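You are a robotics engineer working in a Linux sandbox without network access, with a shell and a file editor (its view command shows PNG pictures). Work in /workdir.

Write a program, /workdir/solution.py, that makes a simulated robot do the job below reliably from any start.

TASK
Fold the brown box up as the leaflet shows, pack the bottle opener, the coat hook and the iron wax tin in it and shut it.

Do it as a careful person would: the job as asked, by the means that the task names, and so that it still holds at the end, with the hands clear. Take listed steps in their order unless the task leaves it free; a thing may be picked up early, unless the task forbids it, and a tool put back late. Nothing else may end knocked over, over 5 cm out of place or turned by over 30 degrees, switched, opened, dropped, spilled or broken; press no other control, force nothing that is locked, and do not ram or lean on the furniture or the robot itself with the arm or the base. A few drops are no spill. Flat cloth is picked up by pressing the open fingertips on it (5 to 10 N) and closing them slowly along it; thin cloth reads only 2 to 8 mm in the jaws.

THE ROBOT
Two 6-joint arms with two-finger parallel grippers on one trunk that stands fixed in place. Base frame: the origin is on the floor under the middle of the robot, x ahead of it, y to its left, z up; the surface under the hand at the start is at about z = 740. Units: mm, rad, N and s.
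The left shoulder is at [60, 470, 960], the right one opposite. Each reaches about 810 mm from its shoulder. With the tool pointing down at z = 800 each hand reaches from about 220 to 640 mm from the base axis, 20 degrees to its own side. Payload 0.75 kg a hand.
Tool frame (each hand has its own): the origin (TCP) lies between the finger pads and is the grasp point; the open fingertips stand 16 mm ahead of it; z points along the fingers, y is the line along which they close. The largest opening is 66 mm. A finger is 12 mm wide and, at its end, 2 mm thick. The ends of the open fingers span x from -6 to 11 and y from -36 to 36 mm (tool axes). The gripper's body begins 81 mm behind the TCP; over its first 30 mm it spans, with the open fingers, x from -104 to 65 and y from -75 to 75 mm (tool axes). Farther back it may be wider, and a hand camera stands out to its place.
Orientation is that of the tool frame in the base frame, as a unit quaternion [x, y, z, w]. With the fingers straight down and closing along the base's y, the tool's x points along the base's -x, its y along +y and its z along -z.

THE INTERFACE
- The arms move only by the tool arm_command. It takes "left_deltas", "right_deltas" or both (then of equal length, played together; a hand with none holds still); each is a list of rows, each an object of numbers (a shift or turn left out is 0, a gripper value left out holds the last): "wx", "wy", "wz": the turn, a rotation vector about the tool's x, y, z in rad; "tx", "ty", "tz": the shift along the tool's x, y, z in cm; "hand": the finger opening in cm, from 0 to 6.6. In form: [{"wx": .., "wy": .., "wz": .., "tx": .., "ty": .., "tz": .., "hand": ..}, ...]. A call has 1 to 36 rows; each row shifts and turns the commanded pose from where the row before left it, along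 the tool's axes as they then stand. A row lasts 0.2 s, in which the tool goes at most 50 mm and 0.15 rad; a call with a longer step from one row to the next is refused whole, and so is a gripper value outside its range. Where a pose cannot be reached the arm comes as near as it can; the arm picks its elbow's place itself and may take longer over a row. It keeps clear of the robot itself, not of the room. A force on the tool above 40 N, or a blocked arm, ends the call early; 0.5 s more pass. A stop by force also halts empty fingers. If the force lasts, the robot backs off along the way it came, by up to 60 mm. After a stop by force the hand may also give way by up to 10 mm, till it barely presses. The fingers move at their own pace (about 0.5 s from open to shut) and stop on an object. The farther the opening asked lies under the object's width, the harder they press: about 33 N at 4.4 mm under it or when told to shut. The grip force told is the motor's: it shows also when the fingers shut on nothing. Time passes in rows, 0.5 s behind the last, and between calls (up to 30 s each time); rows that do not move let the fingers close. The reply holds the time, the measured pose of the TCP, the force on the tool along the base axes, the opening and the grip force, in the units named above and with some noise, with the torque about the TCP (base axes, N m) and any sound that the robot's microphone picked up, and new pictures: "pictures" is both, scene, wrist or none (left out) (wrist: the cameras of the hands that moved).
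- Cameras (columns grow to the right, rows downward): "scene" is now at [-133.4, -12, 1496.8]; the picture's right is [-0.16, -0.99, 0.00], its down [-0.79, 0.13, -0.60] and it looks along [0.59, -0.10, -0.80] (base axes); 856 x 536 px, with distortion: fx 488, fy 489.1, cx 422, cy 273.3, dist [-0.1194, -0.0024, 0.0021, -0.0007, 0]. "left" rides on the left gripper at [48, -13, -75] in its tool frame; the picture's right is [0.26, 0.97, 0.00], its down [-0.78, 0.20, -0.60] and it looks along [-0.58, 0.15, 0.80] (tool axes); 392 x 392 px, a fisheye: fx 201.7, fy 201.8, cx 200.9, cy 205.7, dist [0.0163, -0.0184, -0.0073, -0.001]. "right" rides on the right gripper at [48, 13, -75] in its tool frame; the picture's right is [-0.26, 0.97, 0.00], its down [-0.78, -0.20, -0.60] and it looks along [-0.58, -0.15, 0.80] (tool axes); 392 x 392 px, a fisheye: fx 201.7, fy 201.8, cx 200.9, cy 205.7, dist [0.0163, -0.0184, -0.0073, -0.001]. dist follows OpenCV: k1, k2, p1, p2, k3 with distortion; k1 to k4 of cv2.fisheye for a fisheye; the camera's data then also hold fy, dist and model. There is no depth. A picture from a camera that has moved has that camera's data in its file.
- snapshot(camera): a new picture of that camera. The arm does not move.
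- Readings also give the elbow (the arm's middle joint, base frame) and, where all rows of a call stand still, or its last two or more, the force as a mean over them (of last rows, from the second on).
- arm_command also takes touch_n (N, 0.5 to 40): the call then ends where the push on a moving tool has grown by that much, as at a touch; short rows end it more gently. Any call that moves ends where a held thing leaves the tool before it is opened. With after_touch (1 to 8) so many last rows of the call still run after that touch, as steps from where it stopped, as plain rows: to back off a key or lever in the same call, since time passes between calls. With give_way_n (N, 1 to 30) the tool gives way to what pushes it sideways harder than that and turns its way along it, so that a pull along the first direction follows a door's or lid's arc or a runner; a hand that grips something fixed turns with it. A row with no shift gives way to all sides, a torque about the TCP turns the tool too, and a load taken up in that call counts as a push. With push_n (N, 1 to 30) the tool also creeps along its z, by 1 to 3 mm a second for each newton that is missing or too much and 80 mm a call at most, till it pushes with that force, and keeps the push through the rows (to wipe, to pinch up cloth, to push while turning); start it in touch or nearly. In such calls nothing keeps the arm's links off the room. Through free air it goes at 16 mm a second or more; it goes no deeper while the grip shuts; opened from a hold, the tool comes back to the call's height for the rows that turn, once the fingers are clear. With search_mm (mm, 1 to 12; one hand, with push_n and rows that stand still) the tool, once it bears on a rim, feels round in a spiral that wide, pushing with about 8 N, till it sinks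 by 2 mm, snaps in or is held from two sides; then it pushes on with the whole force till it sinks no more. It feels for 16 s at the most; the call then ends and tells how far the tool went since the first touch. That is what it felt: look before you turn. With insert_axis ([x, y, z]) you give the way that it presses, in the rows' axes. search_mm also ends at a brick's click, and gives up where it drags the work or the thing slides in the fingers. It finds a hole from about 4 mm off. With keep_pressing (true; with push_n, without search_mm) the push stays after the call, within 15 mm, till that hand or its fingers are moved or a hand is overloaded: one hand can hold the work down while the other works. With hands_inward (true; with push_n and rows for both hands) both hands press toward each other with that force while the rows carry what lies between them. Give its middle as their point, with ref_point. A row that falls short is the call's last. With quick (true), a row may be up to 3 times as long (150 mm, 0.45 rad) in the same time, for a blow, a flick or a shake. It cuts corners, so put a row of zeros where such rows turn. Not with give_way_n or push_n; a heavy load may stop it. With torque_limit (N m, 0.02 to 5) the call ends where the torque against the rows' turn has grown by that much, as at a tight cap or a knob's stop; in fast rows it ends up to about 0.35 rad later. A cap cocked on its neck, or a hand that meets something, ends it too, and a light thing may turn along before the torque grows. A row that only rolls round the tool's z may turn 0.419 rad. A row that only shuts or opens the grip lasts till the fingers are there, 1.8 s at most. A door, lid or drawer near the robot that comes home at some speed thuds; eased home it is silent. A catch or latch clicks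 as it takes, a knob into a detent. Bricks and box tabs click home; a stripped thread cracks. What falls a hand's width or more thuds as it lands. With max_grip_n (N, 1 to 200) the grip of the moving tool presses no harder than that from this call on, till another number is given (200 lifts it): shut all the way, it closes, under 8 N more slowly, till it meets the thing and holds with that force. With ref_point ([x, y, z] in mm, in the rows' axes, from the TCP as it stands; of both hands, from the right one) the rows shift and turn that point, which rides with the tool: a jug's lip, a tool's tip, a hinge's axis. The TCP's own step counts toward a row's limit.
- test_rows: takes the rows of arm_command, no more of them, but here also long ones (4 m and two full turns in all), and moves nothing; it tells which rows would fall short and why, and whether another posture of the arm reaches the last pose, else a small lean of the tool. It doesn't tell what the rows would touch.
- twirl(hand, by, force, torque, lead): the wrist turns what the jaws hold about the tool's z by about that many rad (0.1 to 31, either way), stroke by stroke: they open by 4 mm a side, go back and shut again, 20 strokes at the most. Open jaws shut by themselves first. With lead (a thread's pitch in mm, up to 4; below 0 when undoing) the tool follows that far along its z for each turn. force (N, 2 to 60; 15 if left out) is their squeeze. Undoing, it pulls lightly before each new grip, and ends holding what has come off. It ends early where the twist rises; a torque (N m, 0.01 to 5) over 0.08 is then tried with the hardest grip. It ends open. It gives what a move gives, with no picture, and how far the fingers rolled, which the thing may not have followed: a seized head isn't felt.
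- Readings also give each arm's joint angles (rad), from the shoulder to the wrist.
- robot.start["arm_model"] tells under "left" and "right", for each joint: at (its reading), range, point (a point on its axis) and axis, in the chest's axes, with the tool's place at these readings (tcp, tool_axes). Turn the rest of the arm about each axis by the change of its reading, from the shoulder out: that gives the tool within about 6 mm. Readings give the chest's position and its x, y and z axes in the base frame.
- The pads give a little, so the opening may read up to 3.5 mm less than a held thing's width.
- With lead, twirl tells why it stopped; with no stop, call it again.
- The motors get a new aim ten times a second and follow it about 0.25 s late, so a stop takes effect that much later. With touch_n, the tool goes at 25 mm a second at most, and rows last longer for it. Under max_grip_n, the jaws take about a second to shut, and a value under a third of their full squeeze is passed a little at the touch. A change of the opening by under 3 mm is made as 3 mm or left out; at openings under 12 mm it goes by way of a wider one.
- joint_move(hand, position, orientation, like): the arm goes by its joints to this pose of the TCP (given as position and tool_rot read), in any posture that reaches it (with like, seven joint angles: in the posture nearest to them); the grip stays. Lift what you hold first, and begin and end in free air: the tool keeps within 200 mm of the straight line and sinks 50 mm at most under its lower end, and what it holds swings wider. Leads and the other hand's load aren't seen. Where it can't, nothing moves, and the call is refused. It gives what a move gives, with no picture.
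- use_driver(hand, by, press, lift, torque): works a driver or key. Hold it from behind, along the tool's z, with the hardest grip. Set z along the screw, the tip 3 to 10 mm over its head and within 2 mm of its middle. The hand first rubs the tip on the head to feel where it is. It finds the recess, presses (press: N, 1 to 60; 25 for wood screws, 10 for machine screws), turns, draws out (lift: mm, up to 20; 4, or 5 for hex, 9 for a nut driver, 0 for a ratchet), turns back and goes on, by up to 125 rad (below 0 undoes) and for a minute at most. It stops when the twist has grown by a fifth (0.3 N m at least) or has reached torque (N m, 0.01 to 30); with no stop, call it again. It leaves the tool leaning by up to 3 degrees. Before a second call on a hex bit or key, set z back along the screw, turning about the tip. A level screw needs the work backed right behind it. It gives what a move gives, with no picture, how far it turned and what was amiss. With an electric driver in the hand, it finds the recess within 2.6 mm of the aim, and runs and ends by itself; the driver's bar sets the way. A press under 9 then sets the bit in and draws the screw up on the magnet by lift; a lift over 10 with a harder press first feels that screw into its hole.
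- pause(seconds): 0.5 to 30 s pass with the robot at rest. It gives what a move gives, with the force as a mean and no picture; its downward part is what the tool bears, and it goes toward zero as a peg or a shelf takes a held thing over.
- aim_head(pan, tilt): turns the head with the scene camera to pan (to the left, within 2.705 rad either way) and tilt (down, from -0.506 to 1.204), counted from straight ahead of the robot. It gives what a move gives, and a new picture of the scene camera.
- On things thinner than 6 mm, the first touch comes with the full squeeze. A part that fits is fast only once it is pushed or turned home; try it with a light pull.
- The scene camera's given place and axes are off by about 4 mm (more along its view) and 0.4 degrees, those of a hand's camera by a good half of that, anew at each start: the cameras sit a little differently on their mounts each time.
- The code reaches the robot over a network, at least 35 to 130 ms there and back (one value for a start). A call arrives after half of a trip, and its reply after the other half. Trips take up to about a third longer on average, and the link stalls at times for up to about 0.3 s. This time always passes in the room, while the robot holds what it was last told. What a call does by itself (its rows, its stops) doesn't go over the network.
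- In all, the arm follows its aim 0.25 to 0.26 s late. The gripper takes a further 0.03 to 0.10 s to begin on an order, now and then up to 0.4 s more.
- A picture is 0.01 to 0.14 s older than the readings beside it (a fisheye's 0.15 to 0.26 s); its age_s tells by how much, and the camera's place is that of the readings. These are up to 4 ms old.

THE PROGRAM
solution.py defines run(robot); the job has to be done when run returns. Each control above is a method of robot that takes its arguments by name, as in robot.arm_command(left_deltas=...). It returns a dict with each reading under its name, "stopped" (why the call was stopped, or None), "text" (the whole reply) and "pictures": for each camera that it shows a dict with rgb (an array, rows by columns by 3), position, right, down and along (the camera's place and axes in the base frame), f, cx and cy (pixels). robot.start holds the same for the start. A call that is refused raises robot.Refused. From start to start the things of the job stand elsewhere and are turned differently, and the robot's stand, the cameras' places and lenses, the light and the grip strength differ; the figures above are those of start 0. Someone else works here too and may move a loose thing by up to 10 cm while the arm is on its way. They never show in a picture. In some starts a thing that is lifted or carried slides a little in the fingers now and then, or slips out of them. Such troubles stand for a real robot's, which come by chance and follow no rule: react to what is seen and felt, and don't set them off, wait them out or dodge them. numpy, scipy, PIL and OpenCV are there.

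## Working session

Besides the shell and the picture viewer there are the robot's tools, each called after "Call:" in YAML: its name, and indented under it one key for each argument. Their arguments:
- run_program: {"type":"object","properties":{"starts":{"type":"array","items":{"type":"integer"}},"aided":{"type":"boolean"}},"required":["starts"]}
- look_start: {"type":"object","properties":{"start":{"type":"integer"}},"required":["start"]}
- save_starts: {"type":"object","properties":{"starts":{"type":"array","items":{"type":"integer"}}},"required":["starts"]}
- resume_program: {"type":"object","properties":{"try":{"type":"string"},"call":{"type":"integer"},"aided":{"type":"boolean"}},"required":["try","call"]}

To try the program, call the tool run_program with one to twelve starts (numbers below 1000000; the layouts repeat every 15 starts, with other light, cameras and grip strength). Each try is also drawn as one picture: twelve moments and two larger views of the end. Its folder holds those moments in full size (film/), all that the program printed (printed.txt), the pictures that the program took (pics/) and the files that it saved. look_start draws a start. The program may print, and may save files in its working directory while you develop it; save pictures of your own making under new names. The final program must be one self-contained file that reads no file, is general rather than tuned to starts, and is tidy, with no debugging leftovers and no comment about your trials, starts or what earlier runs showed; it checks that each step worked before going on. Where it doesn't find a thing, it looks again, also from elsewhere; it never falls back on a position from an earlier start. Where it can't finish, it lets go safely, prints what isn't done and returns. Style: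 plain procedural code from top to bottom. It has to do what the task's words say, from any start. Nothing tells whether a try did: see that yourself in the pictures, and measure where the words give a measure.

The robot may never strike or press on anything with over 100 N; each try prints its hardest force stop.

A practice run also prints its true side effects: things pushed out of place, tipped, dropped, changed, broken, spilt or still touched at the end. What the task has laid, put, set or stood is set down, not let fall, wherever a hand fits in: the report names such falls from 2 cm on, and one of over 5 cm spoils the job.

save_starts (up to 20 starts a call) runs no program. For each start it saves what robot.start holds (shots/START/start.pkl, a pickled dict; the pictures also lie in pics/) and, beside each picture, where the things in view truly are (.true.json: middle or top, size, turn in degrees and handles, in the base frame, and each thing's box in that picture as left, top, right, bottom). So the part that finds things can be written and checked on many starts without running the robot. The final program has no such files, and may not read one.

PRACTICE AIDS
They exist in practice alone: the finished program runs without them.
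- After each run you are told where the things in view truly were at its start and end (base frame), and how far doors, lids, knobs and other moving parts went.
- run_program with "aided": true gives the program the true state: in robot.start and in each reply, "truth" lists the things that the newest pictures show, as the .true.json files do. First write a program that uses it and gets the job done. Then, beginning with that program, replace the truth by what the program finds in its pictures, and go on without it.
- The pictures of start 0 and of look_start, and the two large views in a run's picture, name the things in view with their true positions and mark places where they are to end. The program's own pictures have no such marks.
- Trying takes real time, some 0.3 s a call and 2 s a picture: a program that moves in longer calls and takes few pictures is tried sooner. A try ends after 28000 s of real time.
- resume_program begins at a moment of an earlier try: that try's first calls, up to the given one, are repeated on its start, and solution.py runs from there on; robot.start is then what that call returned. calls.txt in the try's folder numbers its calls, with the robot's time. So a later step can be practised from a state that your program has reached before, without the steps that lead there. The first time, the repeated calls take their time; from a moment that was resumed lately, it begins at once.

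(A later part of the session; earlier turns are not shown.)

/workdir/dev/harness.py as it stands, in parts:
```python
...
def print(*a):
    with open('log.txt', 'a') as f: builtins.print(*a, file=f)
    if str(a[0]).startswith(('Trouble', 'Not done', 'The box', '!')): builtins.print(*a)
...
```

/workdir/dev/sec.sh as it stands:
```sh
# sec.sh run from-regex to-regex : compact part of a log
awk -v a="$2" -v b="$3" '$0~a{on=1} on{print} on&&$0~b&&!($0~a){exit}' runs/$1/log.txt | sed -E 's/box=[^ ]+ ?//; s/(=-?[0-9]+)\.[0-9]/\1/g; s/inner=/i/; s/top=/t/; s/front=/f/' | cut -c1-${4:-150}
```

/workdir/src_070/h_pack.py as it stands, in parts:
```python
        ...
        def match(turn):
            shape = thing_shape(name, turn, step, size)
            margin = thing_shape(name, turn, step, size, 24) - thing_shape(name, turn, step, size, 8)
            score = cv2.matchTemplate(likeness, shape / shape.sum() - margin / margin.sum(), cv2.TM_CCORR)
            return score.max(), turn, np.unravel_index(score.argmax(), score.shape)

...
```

```bash
cd /workdir; python3 dev/curls.py 'flap@9' runs/070_start{8,10,12,5} | cut -c1-170; python3 dev/curls.py 'wing' runs/070_start{8,10,12,5} | cut -c1-190
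```

```text
== runs/070_start8
flap i13 s0 f-2 l0: (2.2 -0.8 @-3.1) |54.5/9  |54.3/8 flap=4 |53.7/8 flap=12 |32.9/0 flap=0 => flap:1.3
flap i13 s0 f1 l0: (2.5 -0.6 @-3.1) |54.5/8  |54.3/9 flap=4 |54.0/8 flap=11 |33.5/0 flap=0 => flap:2.2
flap i13 s0 f2 l0: (2.4 -0.5 @-3.0) |54.5/8  |54.3/8 flap=5 |53.7/8 flap=12 |29.4/0 flap=5 => flap:8.0
flap i22 s0 f8 l0: (2.4 -0.2 @-3.0) |62.4/9  |62.1/9 flap=10 |61.3/8 flap=19 |48.9/7 flap=77 => flap:40.6 flap=42.8
== runs/070_start10
flap i13 s0 f1 l0: (2.8 -0.1 @-3.1) |54.2/9  |54.0/8 flap=4 |53.5/8 flap=12 |30.7/0 flap=0 => flap:2.5
flap i13 s0 f2 l0: (2.3 -0.2 @-3.0) |54.4/9  |54.2/8 flap=4 |53.5/8 flap=12 |31.5/0 flap=0 => flap:3.0
flap i13 s0 f3 l0: (2.9 0.1 @-2.9) |53.5/8  |53.3/8 flap=4 |52.9/8 flap=11 |33.0/0 flap=0 => flap:2.9
flap i13 s0 f3 l0: (2.8 0.1 @-2.9) |54.8/8  |54.6/8 flap=4 |54.2/8 flap=12 |31.5/0 flap=0 => flap:4.2
flap i13 s0 f4 l0: (2.7 -0.1 @-3.0) |55.0/8  |54.8/8 flap=4 |54.4/9 flap=12 |33.4/0 flap=0 => flap:2.7
flap i13 s0 f3 l0: (2.9 0.0 @-3.2) |54.4/9  |54.2/8 flap=5 |53.5/8 flap=12 |31.5/0 flap=1 => flap:3.8
flap i13 s0 f4 l0: (2.7 -0.1 @-3.0) |53.8/9  |53.5/8 flap=5 |52.9/9 flap=12 |34.2/0 flap=6 => flap:9.7
flap i22 s0 f10 l0: (2.8 -0.2 @-3.3) |63.2/9 flap=11 |62.4/8 flap=21 |48.7/7 flap=79 => flap:47.4 flap=48.5
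== runs/070_start12
flap i13 s0 f-2 l0: (1.8 -1.4 @-3.1) |53.0/9  |52.6/8 flap=4 |52.3/9 flap=11 |31.6/0 flap=0 => flap:1.7
flap i13 s0 f2 l0: (1.9 -0.8 @-2.9) |53.4/8  |53.4/8 flap=4 |53.0/9 flap=11 |33.9/0 flap=0 => flap:2.1
flap i13 s0 f2 l0: (1.8 -1.0 @-2.5) |52.6/8  |52.3/8 flap=4 |39.0/0 flap=0 |30.4/0  => flap:2.6
flap i13 s0 f3 l0: (1.5 -1.0 @-3.0) |53.4/9  |53.0/8 flap=4 |52.6/9 flap=12 |32.8/0 flap=0 => flap:2.3
flap i13 s0 f2 l0: (1.7 -1.0 @-2.9) |53.0/9  |53.0/8 flap=4 |52.3/9 flap=11 |31.6/0 flap=0 => flap:2.3
flap i13 s0 f2 l0: (1.7 -1.1 @-2.9) |52.6/9  |52.6/8 flap=4 |52.3/8 flap=11 |33.1/0 flap=0 => flap:2.8
flap i13 s0 f3 l0: (2.0 -0.7 @-2.9) |52.6/9  |52.3/8 flap=4 |51.9/10 flap=11 |32.8/0 flap=0 => flap:1.7
flap i13 s0 f2 l0: (1.7 -0.7 @-3.0) |51.9/9  |51.5/9 flap=4 |51.1/9 flap=12 |31.2/0 flap=0 => flap:2.7
flap i13 s0 f3 l0: (1.8 -1.2 @-3.1) |52.6/9  |52.3/8 flap=4 |51.9/9 flap=11 |30.4/0 flap=0 => flap:2.7
== runs/070_start5
flap i13 s0 f-2 l0: (1.8 -1.1 @-3.1) |52.5/8  |52.1/10 flap=4 |51.9/8 flap=11 |31.9/0 flap=0 => flap:0.4
flap i13 s0 f0 l0: (1.8 -1.1 @-3.2) |52.5/10  |52.5/9 flap=4 |51.9/9 flap=12 |31.7/0 flap=0 => flap:0.9
flap i13 s0 f1 l0: (1.9 -1.1 @-3.2) |51.7/9  |51.2/8 flap=4 |50.8/9 flap=11 |31.3/0 flap=0 => flap:0.9
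flap i13 s0 f1 l0: (1.5 -1.1 @-2.9) |52.9/8  |52.7/8 flap=4 |52.3/8 flap=11 |32.8/0 flap=0 => flap:0.5
flap i13 s0 f1 l0: (1.6 -1.3 @-3.2) |52.7/8  |52.5/9 flap=4 |52.1/8 flap=11 |33.6/0 flap=0 => flap:0.7
flap i13 s0 f1 l0: (1.8 -1.3 @-2.9) |52.1/9  |51.7/8 flap=4 |51.2/9 flap=10 |31.1/0 flap=0 => flap:0.8
flap i13 s0 f1 l0: (1.7 -1.2 @-3.2) |52.9/8  |52.7/9 flap=4 |52.3/8 flap=12 |33.0/0 flap=0 => flap:0.7
flap i13 s0 f1 l0: (1.5 -1.0 @-3.0) |53.3/8  |53.1/9 flap=4 |52.5/8 flap=12 |32.5/0 flap=0 => flap:0.9
flap i13 s0 f1 l0: (1.9 -1.0 @-2.9) |52.9/8  |52.7/9 flap=4 |52.5/8 flap=10 |31.5/0 flap=0 => flap:0.6
== runs/070_start8
near wing i13 s0 f-1 l0: (2.8 0.0 @-2.5) |54.3/8  |54.3/9 nw=4 |53.7/9 nw=12 |30.5/0 nw=23 => wing:17.2
near wing i22 s0 f17 l0: (2.9 -0.1 @-2.5) |57.8/9  |57.0/9 nw=29 |55.4/9 nw=38 |40.0/0 nw=95 => wing:41.8 nw=54.1
near wing i22 s1 f42 l0: |42.1/4  |37.5/0 nw=83 |35.1/0 nw=102 |22.1/0 nw=120 |9.5/0 nw=154 => wing:92.2 nw=91.6
far wing i13 s0 f0 l0: (2.8 0.0 @-2.7) |52.9/9  |52.4/8 fw=5 |52.1/8 fw=12 |31.6/0 fw=9 => wing:11.5
far wing i22 s0 f12 l0: (2.5 -0.3 @-2.8) |61.6/9  |61.0/8 fw=15 |60.2/8 fw=23 |45.4/7 fw=79 => wing:44.5 fw=44.3
far wing i22 s1 f45 l0: |41.6/3 fw=77 |37.8/0 fw=98 |26.7/0 fw=115 |16.2/0 fw=134 |9.2/6 fw=154 => wing:94.6 fw=92.3
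== runs/070_start10
near wing i13 s0 f1 l0: (2.8 -0.1 @-2.5) |55.4/8  |55.2/8 nw=5 |54.8/8 nw=12 |34.0/0 nw=3 => wing:3.9
near wing i13 s0 f4 l0: (2.8 -0.2 @-2.7) |54.2/9  |53.8/10 nw=9 |53.3/8 nw=16 |48.1/3 nw=50 |65.9/0 nw=23 => wing:19.4
near wing i22 s0 f19 l0: (2.9 0.1 @-2.8) |56.1/8  |55.0/9 nw=29 |53.5/9 nw=38 |40.1/0 nw=94 => wing:51.3 nw=53.1
near wing i22 s1 f51 l0: |40.3/4 nw=59 |37.8/0 nw=85 |36.3/0 nw=101 |24.1/0 nw=119 |12.4/0 nw=147 |8.6/19 nw=156 => wing:94.1 nw=93.1
far wing i13 s0 f0 l0: (3.2 0.5 @-3.0) |52.7/9  |52.5/8 fw=5 |52.1/9 fw=12 |33.6/0 fw=8 => wing:9.8
far wing i22 s0 f10 l0: (3.3 0.3 @-2.9) |58.4/9  |58.0/9 fw=14 |57.3/9 fw=21 |45.1/4 fw=74 => wing:27.9 fw=41.1
far wing i22 s1 f28 l0: |40.9/2 fw=74 |38.4/0 fw=94 |27.7/0 fw=111 |18.1/0 fw=126 |9.0/2 fw=152 => wing:92.9 fw=90.9
== runs/070_start12
near wing i13 s0 f3 l0: (2.6 -0.2 @-2.9) |52.6/9  |52.6/8 nw=5 |52.3/8 nw=12 |40.2/0 nw=25 |58.1/0  => wing:18.9
near wing i22 s0 f19 l0: (2.5 -0.3 @-2.5) |57.7/9  |56.6/9 nw=32 |54.6/8 nw=41 |40.6/0 nw=95 => wing:48.3 nw=53.8
near wing i22 s1 f48 l0: |41.3/3 nw=56 |38.2/0 nw=83 |36.7/0 nw=100 |24.2/0 nw=119 |12.9/0 nw=145 |9.0/19 nw=155 => wing:94.2 nw=92.7
far wing i13 s0 f1 l0: (2.1 -0.8 @-2.5) |53.8/10  |53.4/8 fw=5 |53.0/9 fw=12 |35.1/0 fw=6 => wing:7.8
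far wing i22 s0 f8 l0: (2.1 -0.8 @-2.7) |61.6/8  |61.2/9 fw=12 |60.5/10 fw=20 |46.4/8 fw=75 => wing:28.0 fw=32.3
far wing i22 s1 f28 l0: |46.8/4 fw=64 |38.6/0 fw=90 |27.7/0 fw=108 |16.8/0 fw=124 |7.4/8 fw=148 => wing:86.4 fw=84.3
far wing i46 s2 f86 l0: |20.3/0 fw=166 => wing:98.1 fw=95.5
== runs/070_start5
near wing i13 s0 f1 l0: (2.4 -0.5 @-2.8) |54.4/10  |54.2/8 nw=5 |53.8/9 nw=13 |41.6/0 nw=27 |59.6/0  => wing:20.2
near wing i22 s0 f20 l0: (2.1 -0.7 @-2.9) |53.5/7 nw=28 |52.3/8 nw=34 |50.6/8 nw=43 |40.1/0 nw=93 => wing:52.3 nw=52.5
near wing i22 s1 f52 l0: |41.2/4 nw=58 |37.6/0 nw=86 |36.1/0 nw=102 |24.1/0 nw=120 |13.4/0 nw=145 |8.8/19 nw=156 => wing:95.6 nw=93.4
far wing i13 s0 f0 l0: (1.8 -0.9 @-2.5) |55.0/10  |54.8/8 fw=5 |54.4/10 fw=12 |32.8/0 fw=4 => wing:4.7
far wing i13 s0 f5 l0: (1.7 -1.1 @-2.8) |52.9/9  |52.5/10 fw=10 |52.1/8 fw=16 |42.0/8 fw=60 => wing:26.0 fw=31.8
far wing i22 s1 f26 l0: |61.9/7  |47.0/4 fw=61 |38.4/0 fw=83 |27.5/0 fw=102 |16.4/0 fw=119 |6.7/0 fw=144 => wing:88.0 fw=86.1
far wing i46 s2 f88 l0: |19.9/0 fw=166 => wing:99.2 fw=97.0
```

```bash
cd /workdir; python3 - <<'E'
import re,glob,collections,numpy as np
F=collections.defaultdict(list)
for f in sorted(glob.glob('runs/070_start*/log.txt')):
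    cur=None
    for l in open(f):
        if l.startswith('CURL'): cur=(l.split(' inset')[0][5:], l.split('stage ')[1][0]); k=0
        elif ' seen ' in l: cur=None
        elif cur:
            m=re.match(r' \d+l \[.*?\] e\[(.*?)\] F(\S+) g(\S+)',l)
            if m: F[cur].append(float(m[2]))
            if 'stopped' in l: print(f[5:-8],cur,l[:190].rstrip())
for k,v in F.items(): print(k,np.percentile(v,[10,50,90,100]))
E
```

```text
070_start10 ('near wing', '0')  617l [-92 216 22] e[-8 1 -5] F5 g48.1/3 nw=50.5 stopped in row 8 (left hand): the force on the tool passed its limit at 40 N (the readings are from after the stop); the commanded pose is no
070_start10 ('near wing', '0') Trouble in folding the flap and wings: the left arm was stopped on its way
070_start12 ('near wing', '0')  855l [-92 212 22] e[-5 0 -5] F0 g40.2/0 box=372,62,1/-1/0 nw=25.8 stopped in row 9 (left hand): the force on the tool passed its limit at 40 N (the readings are from after the stop); the co
070_start12 ('near wing', '0') Trouble in folding the flap and wings: the left arm was stopped on its way
070_start5 ('flap', '0')  1212l [4 261 18] e[-1 8 -3] F3 g40.1/1 box=384,68,1/0/0 flap=86.5 stopped in row 9 (left hand): the force on the tool passed its limit at 40 N (the readings are from after the stop); the co
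070_start5 ('flap', '0') Trouble in folding the flap and wings: the left arm was stopped on its way
070_start5 ('near wing', '0')  1240l [-92 212 23] e[-3 0 -4] F0 g41.6/0 nw=27.4 stopped in row 9 (left hand): the force on the tool passed its limit at 40 N (the readings are from after the stop); the commanded pose is n
070_start5 ('near wing', '0') Trouble in folding the flap and wings: the left arm was stopped on its way
070_start8 ('near', '1')  138l [-72 6 6] e[-2 0 5] F6 g9.5/4 box=396,197,0/0/0 nbe=-11.5 nfe=-11.2 near=139.9 stopped in row 2 (left hand): the force on the tool passed its limit at 40 N (the readings are from after
070_start8 ('near', '1') Trouble in folding the sides: the left arm was stopped on its way
('near', '0') [14. 21. 29. 35.]
('near', '1') [16. 26. 32. 34.]
('far', '0') [10. 22. 26. 27.]
('far', '1') [12.3 23.  25.  28. ]
('top', '0') [11. 22. 24. 26.]
('flap', '0') [18. 21. 27. 36.]
('near wing', '0') [ 1.4 18.  29.6 34. ]
('near wing', '1') [13.6 28.  32.  34. ]
('far wing', '0') [10.  22.5 25.  27. ]
('far wing', '1') [12.  21.5 24.3 25. ]
('far wing', '2') [19.  19.5 22.1 23. ]
```

```bash
cd /workdir; cat src/h_pack.py
```

```text
# ---------------------------------------------------------------- packing

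def arc(a, b, radius, begin, end):
    return [(a + radius * np.cos(t), b + radius * np.sin(t)) for t in np.radians(np.linspace(begin, end, 13))]


# Seen from above, each thing is a few strokes (points, width). It is gripped at a point across a width, and has
# its place (u, v, turn) in the box.
THINGS = {
    "bottle opener": SimpleNamespace(strokes=[([(-51, 0), (14, 0)], 16), (arc(38.5, 0, 15.5, 0, 360), 9)],
                                     grip=(3, 0), width=13, place=(-46, 4, 90)),
    "coat hook": SimpleNamespace(strokes=[([(51, 21), *arc(-33, 2, 19, 90, 270), (-19, -17), (-19, -22)], 9)],
                                 grip=(-4, 21), width=5, place=(31, 4, -90)),
    "iron wax tin": SimpleNamespace(strokes=[([(0, 0), (0, 0)], 52)], grip=(0, 0), width=48, place=(3, -18, 90)),
}
BESIDE_BOX, PACKING_PLACE = (170, 780, -460, 120), (345, 40)


def thing_shape(name, turn, step, size, wider=0):
    shape = np.zeros((2 * size + 1, 2 * size + 1), np.uint8)
    for points, width in THINGS[name].strokes:
        cells = np.array(points, float) @ about_z(turn)[:2, :2].T / step + size
        cv2.polylines(shape, [np.round(16 * cells[:, ::-1]).astype(np.int32, order="C")], False, 255,
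                      int((width + wider) / step), cv2.LINE_AA, 4)
    return shape.astype(np.float32) / 255


def clear_of_fingers(view):
    """The part of a hand's picture that its open fingers and the lens's rim leave free."""
    clear = (view.bright > 5).astype(np.uint8)
    if view.arm:
        place, axes = true_pose(view.arm, view.q)
        for finger in (-1, 1):
            corners = [(2 + x * (7 + 0.33 * depth), finger * y, 18 - depth)
                       for depth in (0, 30, 60, 85) for x in (-1, 1) for y in (31 + 0.1 * depth, 38 + 0.45 * depth)]
            cv2.fillConvexPoly(clear, cv2.convexHull(project(view, place + np.array(corners) @ axes.T).astype(np.int32)), 0)
    return clear


def find_things(view, names, area, on_card=False):
    """Lay the things' shapes on what differs in colour from the table or the card: for each, how well it fits and its pose."""
    step, size = 1.5, 48
    clear = clear_of_fingers(view) & (on_card or silhouette(view) == 0)
    (tone, places), (bright, _), (clear, _) = (from_above(view, image, step, TABLE + 9, area) for image in (view.tone, view.bright, clear))
    clear = clear > 0.9
    if on_card:
        tone *= (bright + 10) / np.maximum(bright + 6 - np.percentile(bright[clear], 1), 6)
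        likeness = cv2.dilate((0.72 - tone / np.median(tone[clear])) / 0.25, np.ones((3, 3)))
    else:
        tone += 0.07 * np.clip(2 - 2 * bright / np.percentile(bright[clear], 70), 0, 1)
        likeness = (tone - np.percentile(tone[clear], 30) - 0.035) / 0.05
    likeness = np.where(clear, np.clip(likeness, 0, 1), 0.3).astype(np.float32)
    likeness = cv2.copyMakeBorder(likeness, size, size, size, size, cv2.BORDER_REPLICATE)
    found = {}
    for name in sorted(names, key=lambda name: -THINGS[name].width):
        def match(turn):
            shape = thing_shape(name, turn, step, size)
            margin = thing_shape(name, turn, step, size, 24) - thing_shape(name, turn, step, size, 8)
            score = cv2.matchTemplate(likeness, shape / shape.sum() - margin / margin.sum(), cv2.TM_CCORR)
            return score.max(), turn, np.unravel_index(score.argmax(), score.shape)

        turn = max(map(match, range(0, 360, 8)))[1]
        score, turn, (row, column) = max(map(match, np.arange(turn - 6, turn + 7, 1.5)))
        found[name] = score, vec(*places[row, column][:2], turn)
        if score > 0.65:
            likeness[row:row + 2 * size + 1, column:column + 2 * size + 1] *= 1 - thing_shape(name, turn, step, size, 10)
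    DEV.like = likeness
    return found


def off_box(place):
    """How far a place lies outside the box's walls."""
    return np.max(np.abs(about_z(box.pose[2])[:2, :2].T @ (place[:2] - box.pose[:2])) - (HALF_LENGTH, HALF_WIDTH))


def on_thing(name, pose, height=3):
    """The place at which a thing with this pose is gripped."""
    return vec(*pose[:2], TABLE + height + CARD * (off_box(pose) < 0)) + about_z(pose[2]) @ vec(*THINGS[name].grip, 0)


def pose_in_box(name):
    u, v, turn = THINGS[name].place
    return vec(*on_box(u, v, 0)[:2], box.pose[2] + turn)


def can_grip(at, axes):
    """Whether the right hand reaches this place and the air above it, with its body off the robot's stand."""
    body = at + np.array([(-115, 0, -111), (70, 0, -86), (0, 75, -92), (0, -75, -92)]) @ axes.T
    return (np.all((body[:, 0] > 185) | (body[:, 2] > 860)) and
            all(joints_for(right, at + vec(3, 3, height) - axes @ fingertip(0, 0), axes) is not None for height in (0, 80)))


def grip_turns(name, pose):
    """The turns of the hand at which it can take the thing, the least first."""
    turns = range(0, 360, 45) if name == "iron wax tin" else (pose[2], pose[2] + 180)
    return sorted(turns, key=lambda turn: abs((turn + 225) % 360 - 180))


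def any_grip(name, pose):
    """The hand's axes for taking a thing where it lies, leaning toward the shoulder as little as will do."""
    at = on_thing(name, pose)
    back = (shoulder(right) - at)[:2] / np.linalg.norm((shoulder(right) - at)[:2])
    for lean in range(0, 50, 3):
        for turn in grip_turns(name, pose):
            if can_grip(at, leaning(turn, *(lean * back))):
                return leaning(turn, *(lean * back))
    raise Trouble(f"the {name} lies out of reach")


def way_into_box(name, pose):
    """The hand's axes and place for taking the thing, and for setting it down in the box, or None."""
    goal = pose_in_box(name)
    for lean in range(0, 22, 3):
        for end in (box_axes(-90, 0, -lean), box_axes(90, 0, -lean)):
            for begin_turn in range(0, 360, 30) if name == "iron wax tin" else [pose[2]]:
                way = on_thing(name, pose), about_z(begin_turn - goal[2]) @ end, on_thing(name, goal), end
                if can_grip(*way[:2]) and can_grip(*way[2:]):
                    return way
    return None


def way_nearer(name, pose, others):
    """The same for setting it down on a free spot of the table that is easy to reach."""
    axes = any_grip(name, pose)
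    spots = [vec(x, y, pose[2]) for x in range(330, 460, 30) for y in range(-380, -170, 30)]
    spots = [spot for spot in spots if can_grip(on_thing(name, spot), axes)]
    if not spots:
        raise Trouble(f"there is no spot to which the {name} can be moved")
    spot = max(spots, key=lambda spot: min([170] + [np.linalg.norm(spot[:2] - other[:2]) for other in others]) - abs(spot[1] + 240) / 20)
    return on_thing(name, pose), axes, on_thing(name, spot), axes


def seek(name, names):
    """Find a thing on the table, from the head or else from the hand, and make sure of it from right above."""
    for lookout in (None, (330, -190, 180), (480, -230, 0), (330, -330, 150), (400, -120, -70)):
        if lookout:
            view = look_from(right, vec(*lookout[:2], TABLE + 200), leaning(lookout[2]))
        else:
            park(right)
            view = locate()[0]
        found = find_things(view, names, BESIDE_BOX)
        dev("found", *(f"{n[:4]} {s:.2f} {p}" for n, (s, p) in found.items()))
        score, pose = found[name]
        for _ in range(3):
            if score < 0.55:
                break
            way, before = way_into_box(name, pose), pose
            view = look_from(right, on_thing(name, pose, 80), way[1] if way else any_grip(name, pose))
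            score, pose = find_things(view, [name], around(pose, 150))[name]
            dev("close", f"{score:.2f}", pose)
            keep("close", view)
            if score > 0.62 and np.linalg.norm(pose[:2] - before[:2]) < 25:
                return pose, [other for key, (fits, other) in found.items() if key != name and fits > 0.55]
    raise Trouble(f"the {name} is not to be seen")


def carry_thing(arm, name, begin, begin_axes, end, end_axes):
    """Take a thing and set it down; gives whether it was still in the fingers then."""
    width = THINGS[name].width
    gap = min(width + 24, OPEN)

    def holds():
        return width - 5 < read_gap(arm) < width + 5 and read_gap(arm) > 1.2

    begin = begin + vec(0, 0, tip_drop(begin_axes) + gap / 2 * abs(begin_axes[2, 1]))
    end = end + vec(0, 0, tip_drop(end_axes) + gap / 2 * abs(end_axes[2, 1]))
    swing(arm, begin + vec(0, 0, 70), begin_axes, gap)
    move(arm, dict(at=begin + vec(0, 0, 26)), pace=20)
    learn_trim(arm)
    move(arm, dict(at=begin), pace=7)
    if read_tip(arm, 0)[2] < begin[2] + 6:
        move(arm, dict(gap=0.0), pace=OPEN, max_grip_n=30)
        wait(1)
        dev("gripped", read_gap(arm))
    for at, axes in ((begin + vec(0, 0, 72), begin_axes), (end + vec(0, 0, 68), end_axes)):
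        if holds():
            swing(arm, at, axes)
    if holds():
        move(arm, dict(at=end + vec(0, 0, 8)), pace=12)
        move(arm, dict(at=end, push=press(3)), pace=3)
        dev("set", read_gap(arm), read_tip(arm, 0) - end)
    done = holds()
    move(arm, dict(gap=min(read_gap(arm) + 14, OPEN)), pace=OPEN)
    wait(0.5)
    rise(arm, 75)
    return done


def pack(name):
    """Put one of the things that still lie on the table into the box, and see that it lies in its place there."""
    pose, regrips = None, 0
    for _ in range(8):
        if pose is None:
            pose, others = seek(name, job.unpacked)
        crowded = 0 < off_box(on_thing(name, pose)) < 48
        place_box(*(PACKING_PLACE + vec(0, 70) * crowded), 18)
        park(left)
        way = None if crowded else way_into_box(name, pose)
        set_down, pose = carry_thing(right, name, *(way or way_nearer(name, pose, others))), None
        if way:
            view = look_from(right, way[2] + vec(0, 0, 80), way[3])
            score, found = find_things(view, [name] + [other for other in THINGS if other not in job.unpacked], around(box.pose, 85), True)[name]
            dev("inside", f"{score:.2f}", found, pose_in_box(name))
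            keep("packed", view)
            miss = (found - pose_in_box(name) + 180) % 360 - 180
            astray = score > 0.66 and (np.linalg.norm(miss[:2]) > 12 or abs(miss[2]) > 15 and name != "iron wax tin")
            if (set_down and not astray) or (score > 0.66 and regrips > 1):
                return
            if score > 0.66:
                pose, regrips = found, regrips + 1
    raise Trouble(f"the {name} is not packed")


def pack_things():
    while job.unpacked:
        locate()
        pack(job.unpacked[0])
        job.unpacked.pop(0)
    park(right)
```

```bash
cd /workdir; for s in 8 5 10 12; do echo == $s; sh dev/sec.sh 070_start$s 'MARK 9' 'Trouble|MARK 10' 150 | grep -v "seen" | tail -n +2 | head -22; done; ls runs/070_start8/pics | tail -3
```

```text
== 8
#629 found iron 0.87 [ 377.  -245.5  358. ] bott 0.94 [ 374. -139.   11.] coat 0.81 [ 647.  -242.5    1.5] 
#632 close 0.88 [ 375.5 -140.5   11.5] 
#648 gripped 15.7 
#653 set 15.7 [-1.2 -1.7  0. ] 
#659 inside 0.88 [298.2  41.3  91. ] [298.2  44.9  89.8] back=39
#664 found iron 0.88 [ 377.  -245.5  358. ] coat 0.82 [ 645.5 -242.5    1.5] 
#667 close 0.67 [ 645.5 -242.5    5. ] 
#672 gripped 4.6 
#676 set 4.6 [-2.6 -2.5 -1.4] 
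#682 found iron 0.86 [ 377.  -245.5  358. ] coat 0.61 [ 329. -382.    0.] 
#685 close 0.47 [ 467.  -418.    -1.5] 
#688 found iron 0.69 [ 375.5 -242.5  358. ] coat 0.57 [ 333.5 -385.     3. ] 
#691 close 0.47 [ 329.  -386.5    6.5] 
#694 found iron 0.87 [ 375.5 -244.   358. ] coat 0.61 [ 333.5 -385.     5. ] 
#697 close 0.42 [ 437. -418.    0.] 
#700 found iron 0.91 [ 375.5 -245.5  358. ] coat 0.58 [ 329.  -385.     4.5] 
#703 close 0.44 [ 428.  -418.    -1.5] 
#706 found iron 0.74 [ 375.5 -245.5  358. ] coat 0.36 [ 357.5 -385.     1.5] 
== 5
#1380 found iron 0.68 [ 597.5 -203.5  358. ] bott 0.61 [ 407.  -229.   356.5] coat 0.84 [ 404.  -212.5  165. ] 
#1383 close 0.63 [ 555.5 -190.   179. ] 
#1386 close 0.92 [ 564.5 -193.   339.5] 
#1402 gripped 15.5 
#1406 set 15.5 [ 0.3 -1.9  0.4] 
#1412 inside 0.80 [299.9  49.5  91. ] [299.8  47.9  90.7] 
#1417 found iron 0.56 [ 437. -223.  358.] coat 0.84 [ 404.  -212.5  165. ] 
#1420 close 0.73 [ 404.  -212.5  165. ] 
#1425 gripped 4.4 
#1429 set 4.4 [-2.9 -2.3 -2.9] 
#1435 inside 0.83 [370.1  47.7 272. ] [373.5  48.8 -88.9] 
#1440 found iron 0.53 [ 275.  -257.5  358. ] 
#1443 found iron 0.72 [ 266.  -254.5  358. ] 
#1447 close 0.95 [ 266.  -254.5  358. ] 
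#1452 gripped 47.2 
#1456 set 46.8 [-1.7 -2.5 -2. ] 
#1462 inside 0.56 [344.8  22.4 358. ] [346.1  26.4  91.2] 
MARK 10 call=1463 t=2666 
== 10
#749 found iron 0.83 [ 533. -316.  358.] bott 0.90 [ 327.5 -140.5  157. ] coat 0.87 [ 408.5 -253.   272. ] 
#752 close 0.82 [ 330.5 -142.   157. ] 
#768 gripped 15.5 
#772 set 15.5 [-1.4 -2.6 -1. ] 
#778 inside 0.89 [298.4  43.6  91. ] [299.9  45.3  90.3] 
#783 found iron 0.83 [ 533. -316.  358.] coat 0.87 [ 408.5 -253.   273.5] 
#786 close 0.67 [ 408.5 -256.   269. ] 
#791 gripped 4.4 
#795 set 4.4 [-1.1 -0.9 -2.6] 
#801 inside 0.84 [372.9  49.2 272. ] [374.8  45.5 -89.5] 
#806 found iron 0.84 [ 533. -316.  358.] 
#809 close 0.93 [ 527. -316.  358.] 
#814 gripped 47.2 
#818 set 47.0 [-0.9 -0.2  0.5] 
#824 inside 0.75 [346.1  22.3 358. ] [347.2  23.3  90.6] 
MARK 10 call=825 t=1470 
== 12
#1006 found iron 0.90 [ 494.  -206.5  358. ] bott 0.90 [ 629.  -164.5   14.5] coat 0.77 [ 587. -325.  339.] 
#1009 close 0.89 [ 632.  -164.5   14.5] 
#1025 gripped 15.6 
#1030 set 15.6 [-0.8 -2.4 -1.2] 
#1036 inside 0.90 [296.6  47.1  91. ] [298.1  47.7  89.8] 
#1041 found iron 0.90 [ 494.  -206.5  358. ] coat 0.76 [ 587.  -325.   337.5] 
#1044 close 0.79 [ 591.5 -326.5  337.5] 
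#1049 gripped 4.3 
#1053 set 4.3 [-2.3  0.1  0.4] 
#1059 inside 0.82 [370.   51.4 272. ] [373.4  47.9 -89.2] 
#1064 found iron 0.89 [ 494.  -206.5  358. ] 
#1067 close 0.94 [ 489.5 -205.   358. ] 
#1072 gripped 47.2 
#1076 set 47.2 [-1.6 -1.2  0.1] 
#1082 inside 0.93 [344.9  23.  358. ] [346.1  25.6  90.9] 
MARK 10 call=1083 t=1969 
904_right.png
907_right.json
907_right.png
```

View /workdir/runs/070_start8/film/11_1507s.png

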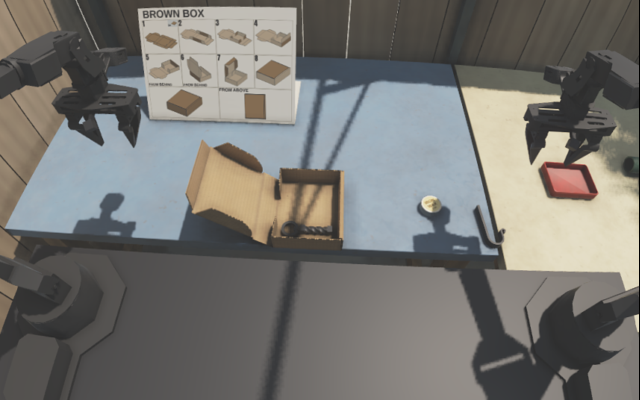

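```bash
cd /workdir; ls; wc src/* dev/*.py; cat dev/mk.sh; cat dev/harness.py; cat dev/x.py
```

```text
__pycache__
dev
pics
runs
shots
solution.py
src
src_070
src_ctx8
start0
    75    255   1957 src/a_head.py
   252   1515  11096 src/b_arm.py
    93    567   4629 src/c_box.py
   191   1194   9341 src/d_see.py
   115    604   4653 src/e_prep.py
   212   1290  10016 src/f_fold.py
    82    439   3686 src/g_shut.py
   222   1413  10654 src/h_pack.py
    33    133   1371 src/i_run.py
    48    357   2591 dev/base.py
    13     76    586 dev/bear.py
    37     95   1863 dev/cam.py
    23    116   1398 dev/curls.py
   108    751   5640 dev/dry.py
    28    281   1883 dev/e1.py
    38    367   2602 dev/e2.py
    52    150   3212 dev/fit0.py
    20     79   1263 dev/fit1.py
    33    103   2044 dev/fit2.py
    36    126   2426 dev/fit3.py
     8     35    446 dev/fit4.py
    25     80   1679 dev/fit5.py
    48    214   3656 dev/fit6.py
    21     66    976 dev/geo.py
    21     48   1009 dev/grip_view.py
    88    705   6309 dev/harness.py
    16    109   1005 dev/kept.py
    35    295   1610 dev/kin.py
   126   1226   7386 dev/lib.py
    19     58    795 dev/mont.py
    25    166   1502 dev/off.py
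    10    140    854 dev/plot.py
    11     57    635 dev/sum.py
    16     75   1060 dev/sysid.py
    26    209   1374 dev/sysid2.py
    19     74   1336 dev/t.py
    17     37    977 dev/tones.py
     2      4     42 dev/x.py
    62    531   3745 dev/x_curl2.py
    30    195   1795 dev/x_sysid.py
  2336  14235 121102 total
cd /workdir && cat src/[a-y]_*.py dev/harness.py ${1:-dev/x.py} > solution.py && python3 -m py_compile solution.py

# ---------------------------------------------------------------- DEV
import pickle, copy, traceback
np.set_printoptions(precision=1, suppress=True, linewidth=220)
import builtins
def print(*a):
    with open('log.txt', 'a') as f: builtins.print(*a, file=f)
    if str(a[0]).startswith(('Trouble', 'Not done', 'The box', '!')): builtins.print(*a)
LAYOUTS = [(433,10),(424,103),(448,73),(419,82),(441,74),(367,11),(399,69),(323,109),(441,164),(410,57),(406,96),(424,92),(431,54),(413,79),(431,166)]
def layout(robot):
    T = robot.start['truth']; T = T['things'] if isinstance(T, dict) else T
    c = [t for t in T if t['name'] == 'brown box'][0]['centre']
    return int(np.argmin(np.linalg.norm(np.array(LAYOUTS) - c[:2], axis=1)))
SHORT = {'left side': 'near', 'right side': 'far', 'left front ear': 'nfe', 'left back ear': 'nbe', 'right front ear': 'ffe', 'right back ear': 'fbe',
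         'front wall': 'front', 'wall top': 'top', 'inner wall': 'inner', 'back wall': 'back', 'lid': 'lid', 'left lid wing': 'nw', 'right lid wing': 'fw', 'lid flap': 'flap'}
class Proxy:
    def __init__(s, robot, n): s.r = robot; s.n = n; s.start = robot.start; s.Refused = robot.Refused; s.truth = {}; s.shown = {}; s.loud = True
    def __getattr__(s, name):
        def call(**kw):
            r = getattr(s.r, name)(**kw); s.n += 1
            T = r.get('truth', []); T = T['things'] if isinstance(T, dict) else T
            for t in T: s.truth[t['name']] = t
            if name == 'joint_move' and DEV.all: print(f' {s.n} joint_move', r['left_contact_force'], r['left_position'], r['right_position'], [l for l in r['text'].split('\n') if not l.startswith(('left_', 'right_', 'time', 'chest', 'head', 'left joints', 'right joints', 'stops so far'))])
            if name == 'arm_command' and r['stopped']: print(f' {s.n} stop', r['left_contact_force'], r['left_position'], r['right_position'])
            if name == 'arm_command' and DEV.always and not DEV.quiet:
                arm = left if 'left_deltas' in kw else right; old = job.reply; job.reply = r
                a, b = true_pose(arm, arm.q), true_pose(arm, read_joints(arm)); job.reply = old
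                tip = lambda P: P[0] + P[1] @ fingertip(0, 0)
                B = about_z(box.pose[2]).T if hasattr(box, 'pose') else np.eye(3); o = on_box(0, 0, 0) if hasattr(box, 'pose') else 0
                extra = [l for l in r['text'].split('\n') if not l.startswith(('left_', 'right_', 'time', 'chest', 'head', 'left joints', 'right joints', 'stops so far'))]
                f = lambda x: ' '.join('%.0f' % y for y in x); g = lambda x: ' '.join('%.1f' % y for y in x)
                ch = s.changes()
                if ch or extra or DEV.all: print(f" {s.n}{arm.name[0]} [{f(B @ (tip(a) - o))}] e[{f(B @ (tip(b) - tip(a)))}] F{r[arm.name + '_contact_force'][2]:.0f} g{r[arm.name + '_finger_gap']:.1f}/{r[arm.name + '_gripper_force']:.0f}", ch, *extra)
            return r
        return call
    def changes(s, every=False):
        out = []
        for n, t in sorted(s.truth.items()):
            if n == 'brown box': k, v, x = 'box', np.array([*t['centre'], t['yaw'], t['tilt']]), f"{t['centre'][0]:.0f},{t['centre'][1]:.0f},{t['centre'][2] - 741:.0f}/{t['yaw']:.0f}/{t['tilt']}"
            elif n[10:] in SHORT: k, v, x = SHORT[n[10:]], np.array([t['now']]), '%.1f' % t['now']
            else: continue
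            if np.abs(v - s.shown.get(k, 0)).max() > 0.7 or every and np.abs(v).max() > 0.7: out.append(f'{k}={x}'); s.shown[k] = v
        return ' '.join(out)
DEV = SimpleNamespace(all=False, quiet=False, always=True, kept=[], stop=None, once=None)
def dev(*a):
    ch = job.robot.changes()
    if a != ('held',) or ch: print(f'#{job.robot.n}', *a, ch)
def keep(name, data):
    def slim(x):
        if isinstance(x, SimpleNamespace) and hasattr(x, 'tone'):
            return SimpleNamespace(**{k: (v.astype(np.uint8) if k == 'rgb' else v.name if k == 'arm' and v else v) for k, v in vars(x).items() if k not in ('tone', 'bright', 'card', 'table')})
        if isinstance(x, (list, tuple)): return [slim(y) for y in x]
        return x
    pickle.dump(dict(data=slim(data), left=left.error, right=right.error, scene=job.scene_error, truth=job.robot.truth), open(f'{job.robot.n:04d}_{name}.pkl', 'wb'))
def mark(name):
    pickle.dump((job.robot.n, vars(left), vars(right), vars(box), {k: v for k, v in vars(job).items() if k not in ('robot',)}, job.robot.truth), open(f'mark_{name}.pkl', 'wb'))
    print(f'MARK {name} call={job.robot.n} t={job.reply["time"]:.0f}', job.robot.changes(name in ('5', '7', '9', '11')))
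def resume(robot, path):
    n, l, r, b, j, t = pickle.load(open(path, 'rb'))
    vars(left).update(l); vars(right).update(r); vars(box).update(b); vars(job).update(j); job.robot = Proxy(robot, n); job.robot.truth = t; job.robot.changes()
    vars(job).setdefault('clicks', 0); vars(job).setdefault('unpacked', list(THINGS)); DEV.quiet = True
    for arm in (left, right):
        if not hasattr(arm, 'trim'): arm.trim, arm.aim = np.zeros(3), arm.q
def begin(robot):
    job.robot, job.reply, job.scene_error, box.folds = Proxy(robot, 0), robot.start, np.zeros(6), np.zeros(len(PANELS))
    job.clicks, job.unpacked, box.pose, DEV.quiet = 0, list(THINGS), vec(420, 80, 0), True
    for arm in (left, right):
        arm.error = np.zeros(len(ERROR_SPREAD))
def snap(*names):
    for n in names: job.robot.snapshot(camera=n)
def T(n):
    long = {v: k for k, v in SHORT.items()}
    return job.robot.truth['brown box ' + long[n]]['now']
def true_box():
    if hasattr(DEV, 'dry'): return
    t = job.robot.truth['brown box']; box.pose = vec(t['centre'][0] + 2.2, t['centre'][1] - 1.7, t['yaw'] + 0.4)
def true_fold(*names):
    if hasattr(DEV, 'dry'): return
    for n in names: box.folds[NUMBER[{'nw': 'near wing', 'fw': 'far wing'}.get(n, n)]] = T(n)

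def resume_any(robot):
    import glob
    for path in sorted(glob.glob('/workdir/runs/*/mark_*.pkl'), reverse=True)[:400]:
        try: j = pickle.load(open(path, 'rb'))[4]
        except Exception: continue
        if abs(j['reply']['time'] - robot.start['time']) < 1.6 and np.abs(np.array(j['reply']['left_position']) - robot.start['left_position']).max() < 0.6:
            resume(robot, path); return int(path.split('_')[-1][:-4])
    raise SystemExit('no mark')
def run(robot):
    begin(robot); work(0)
```

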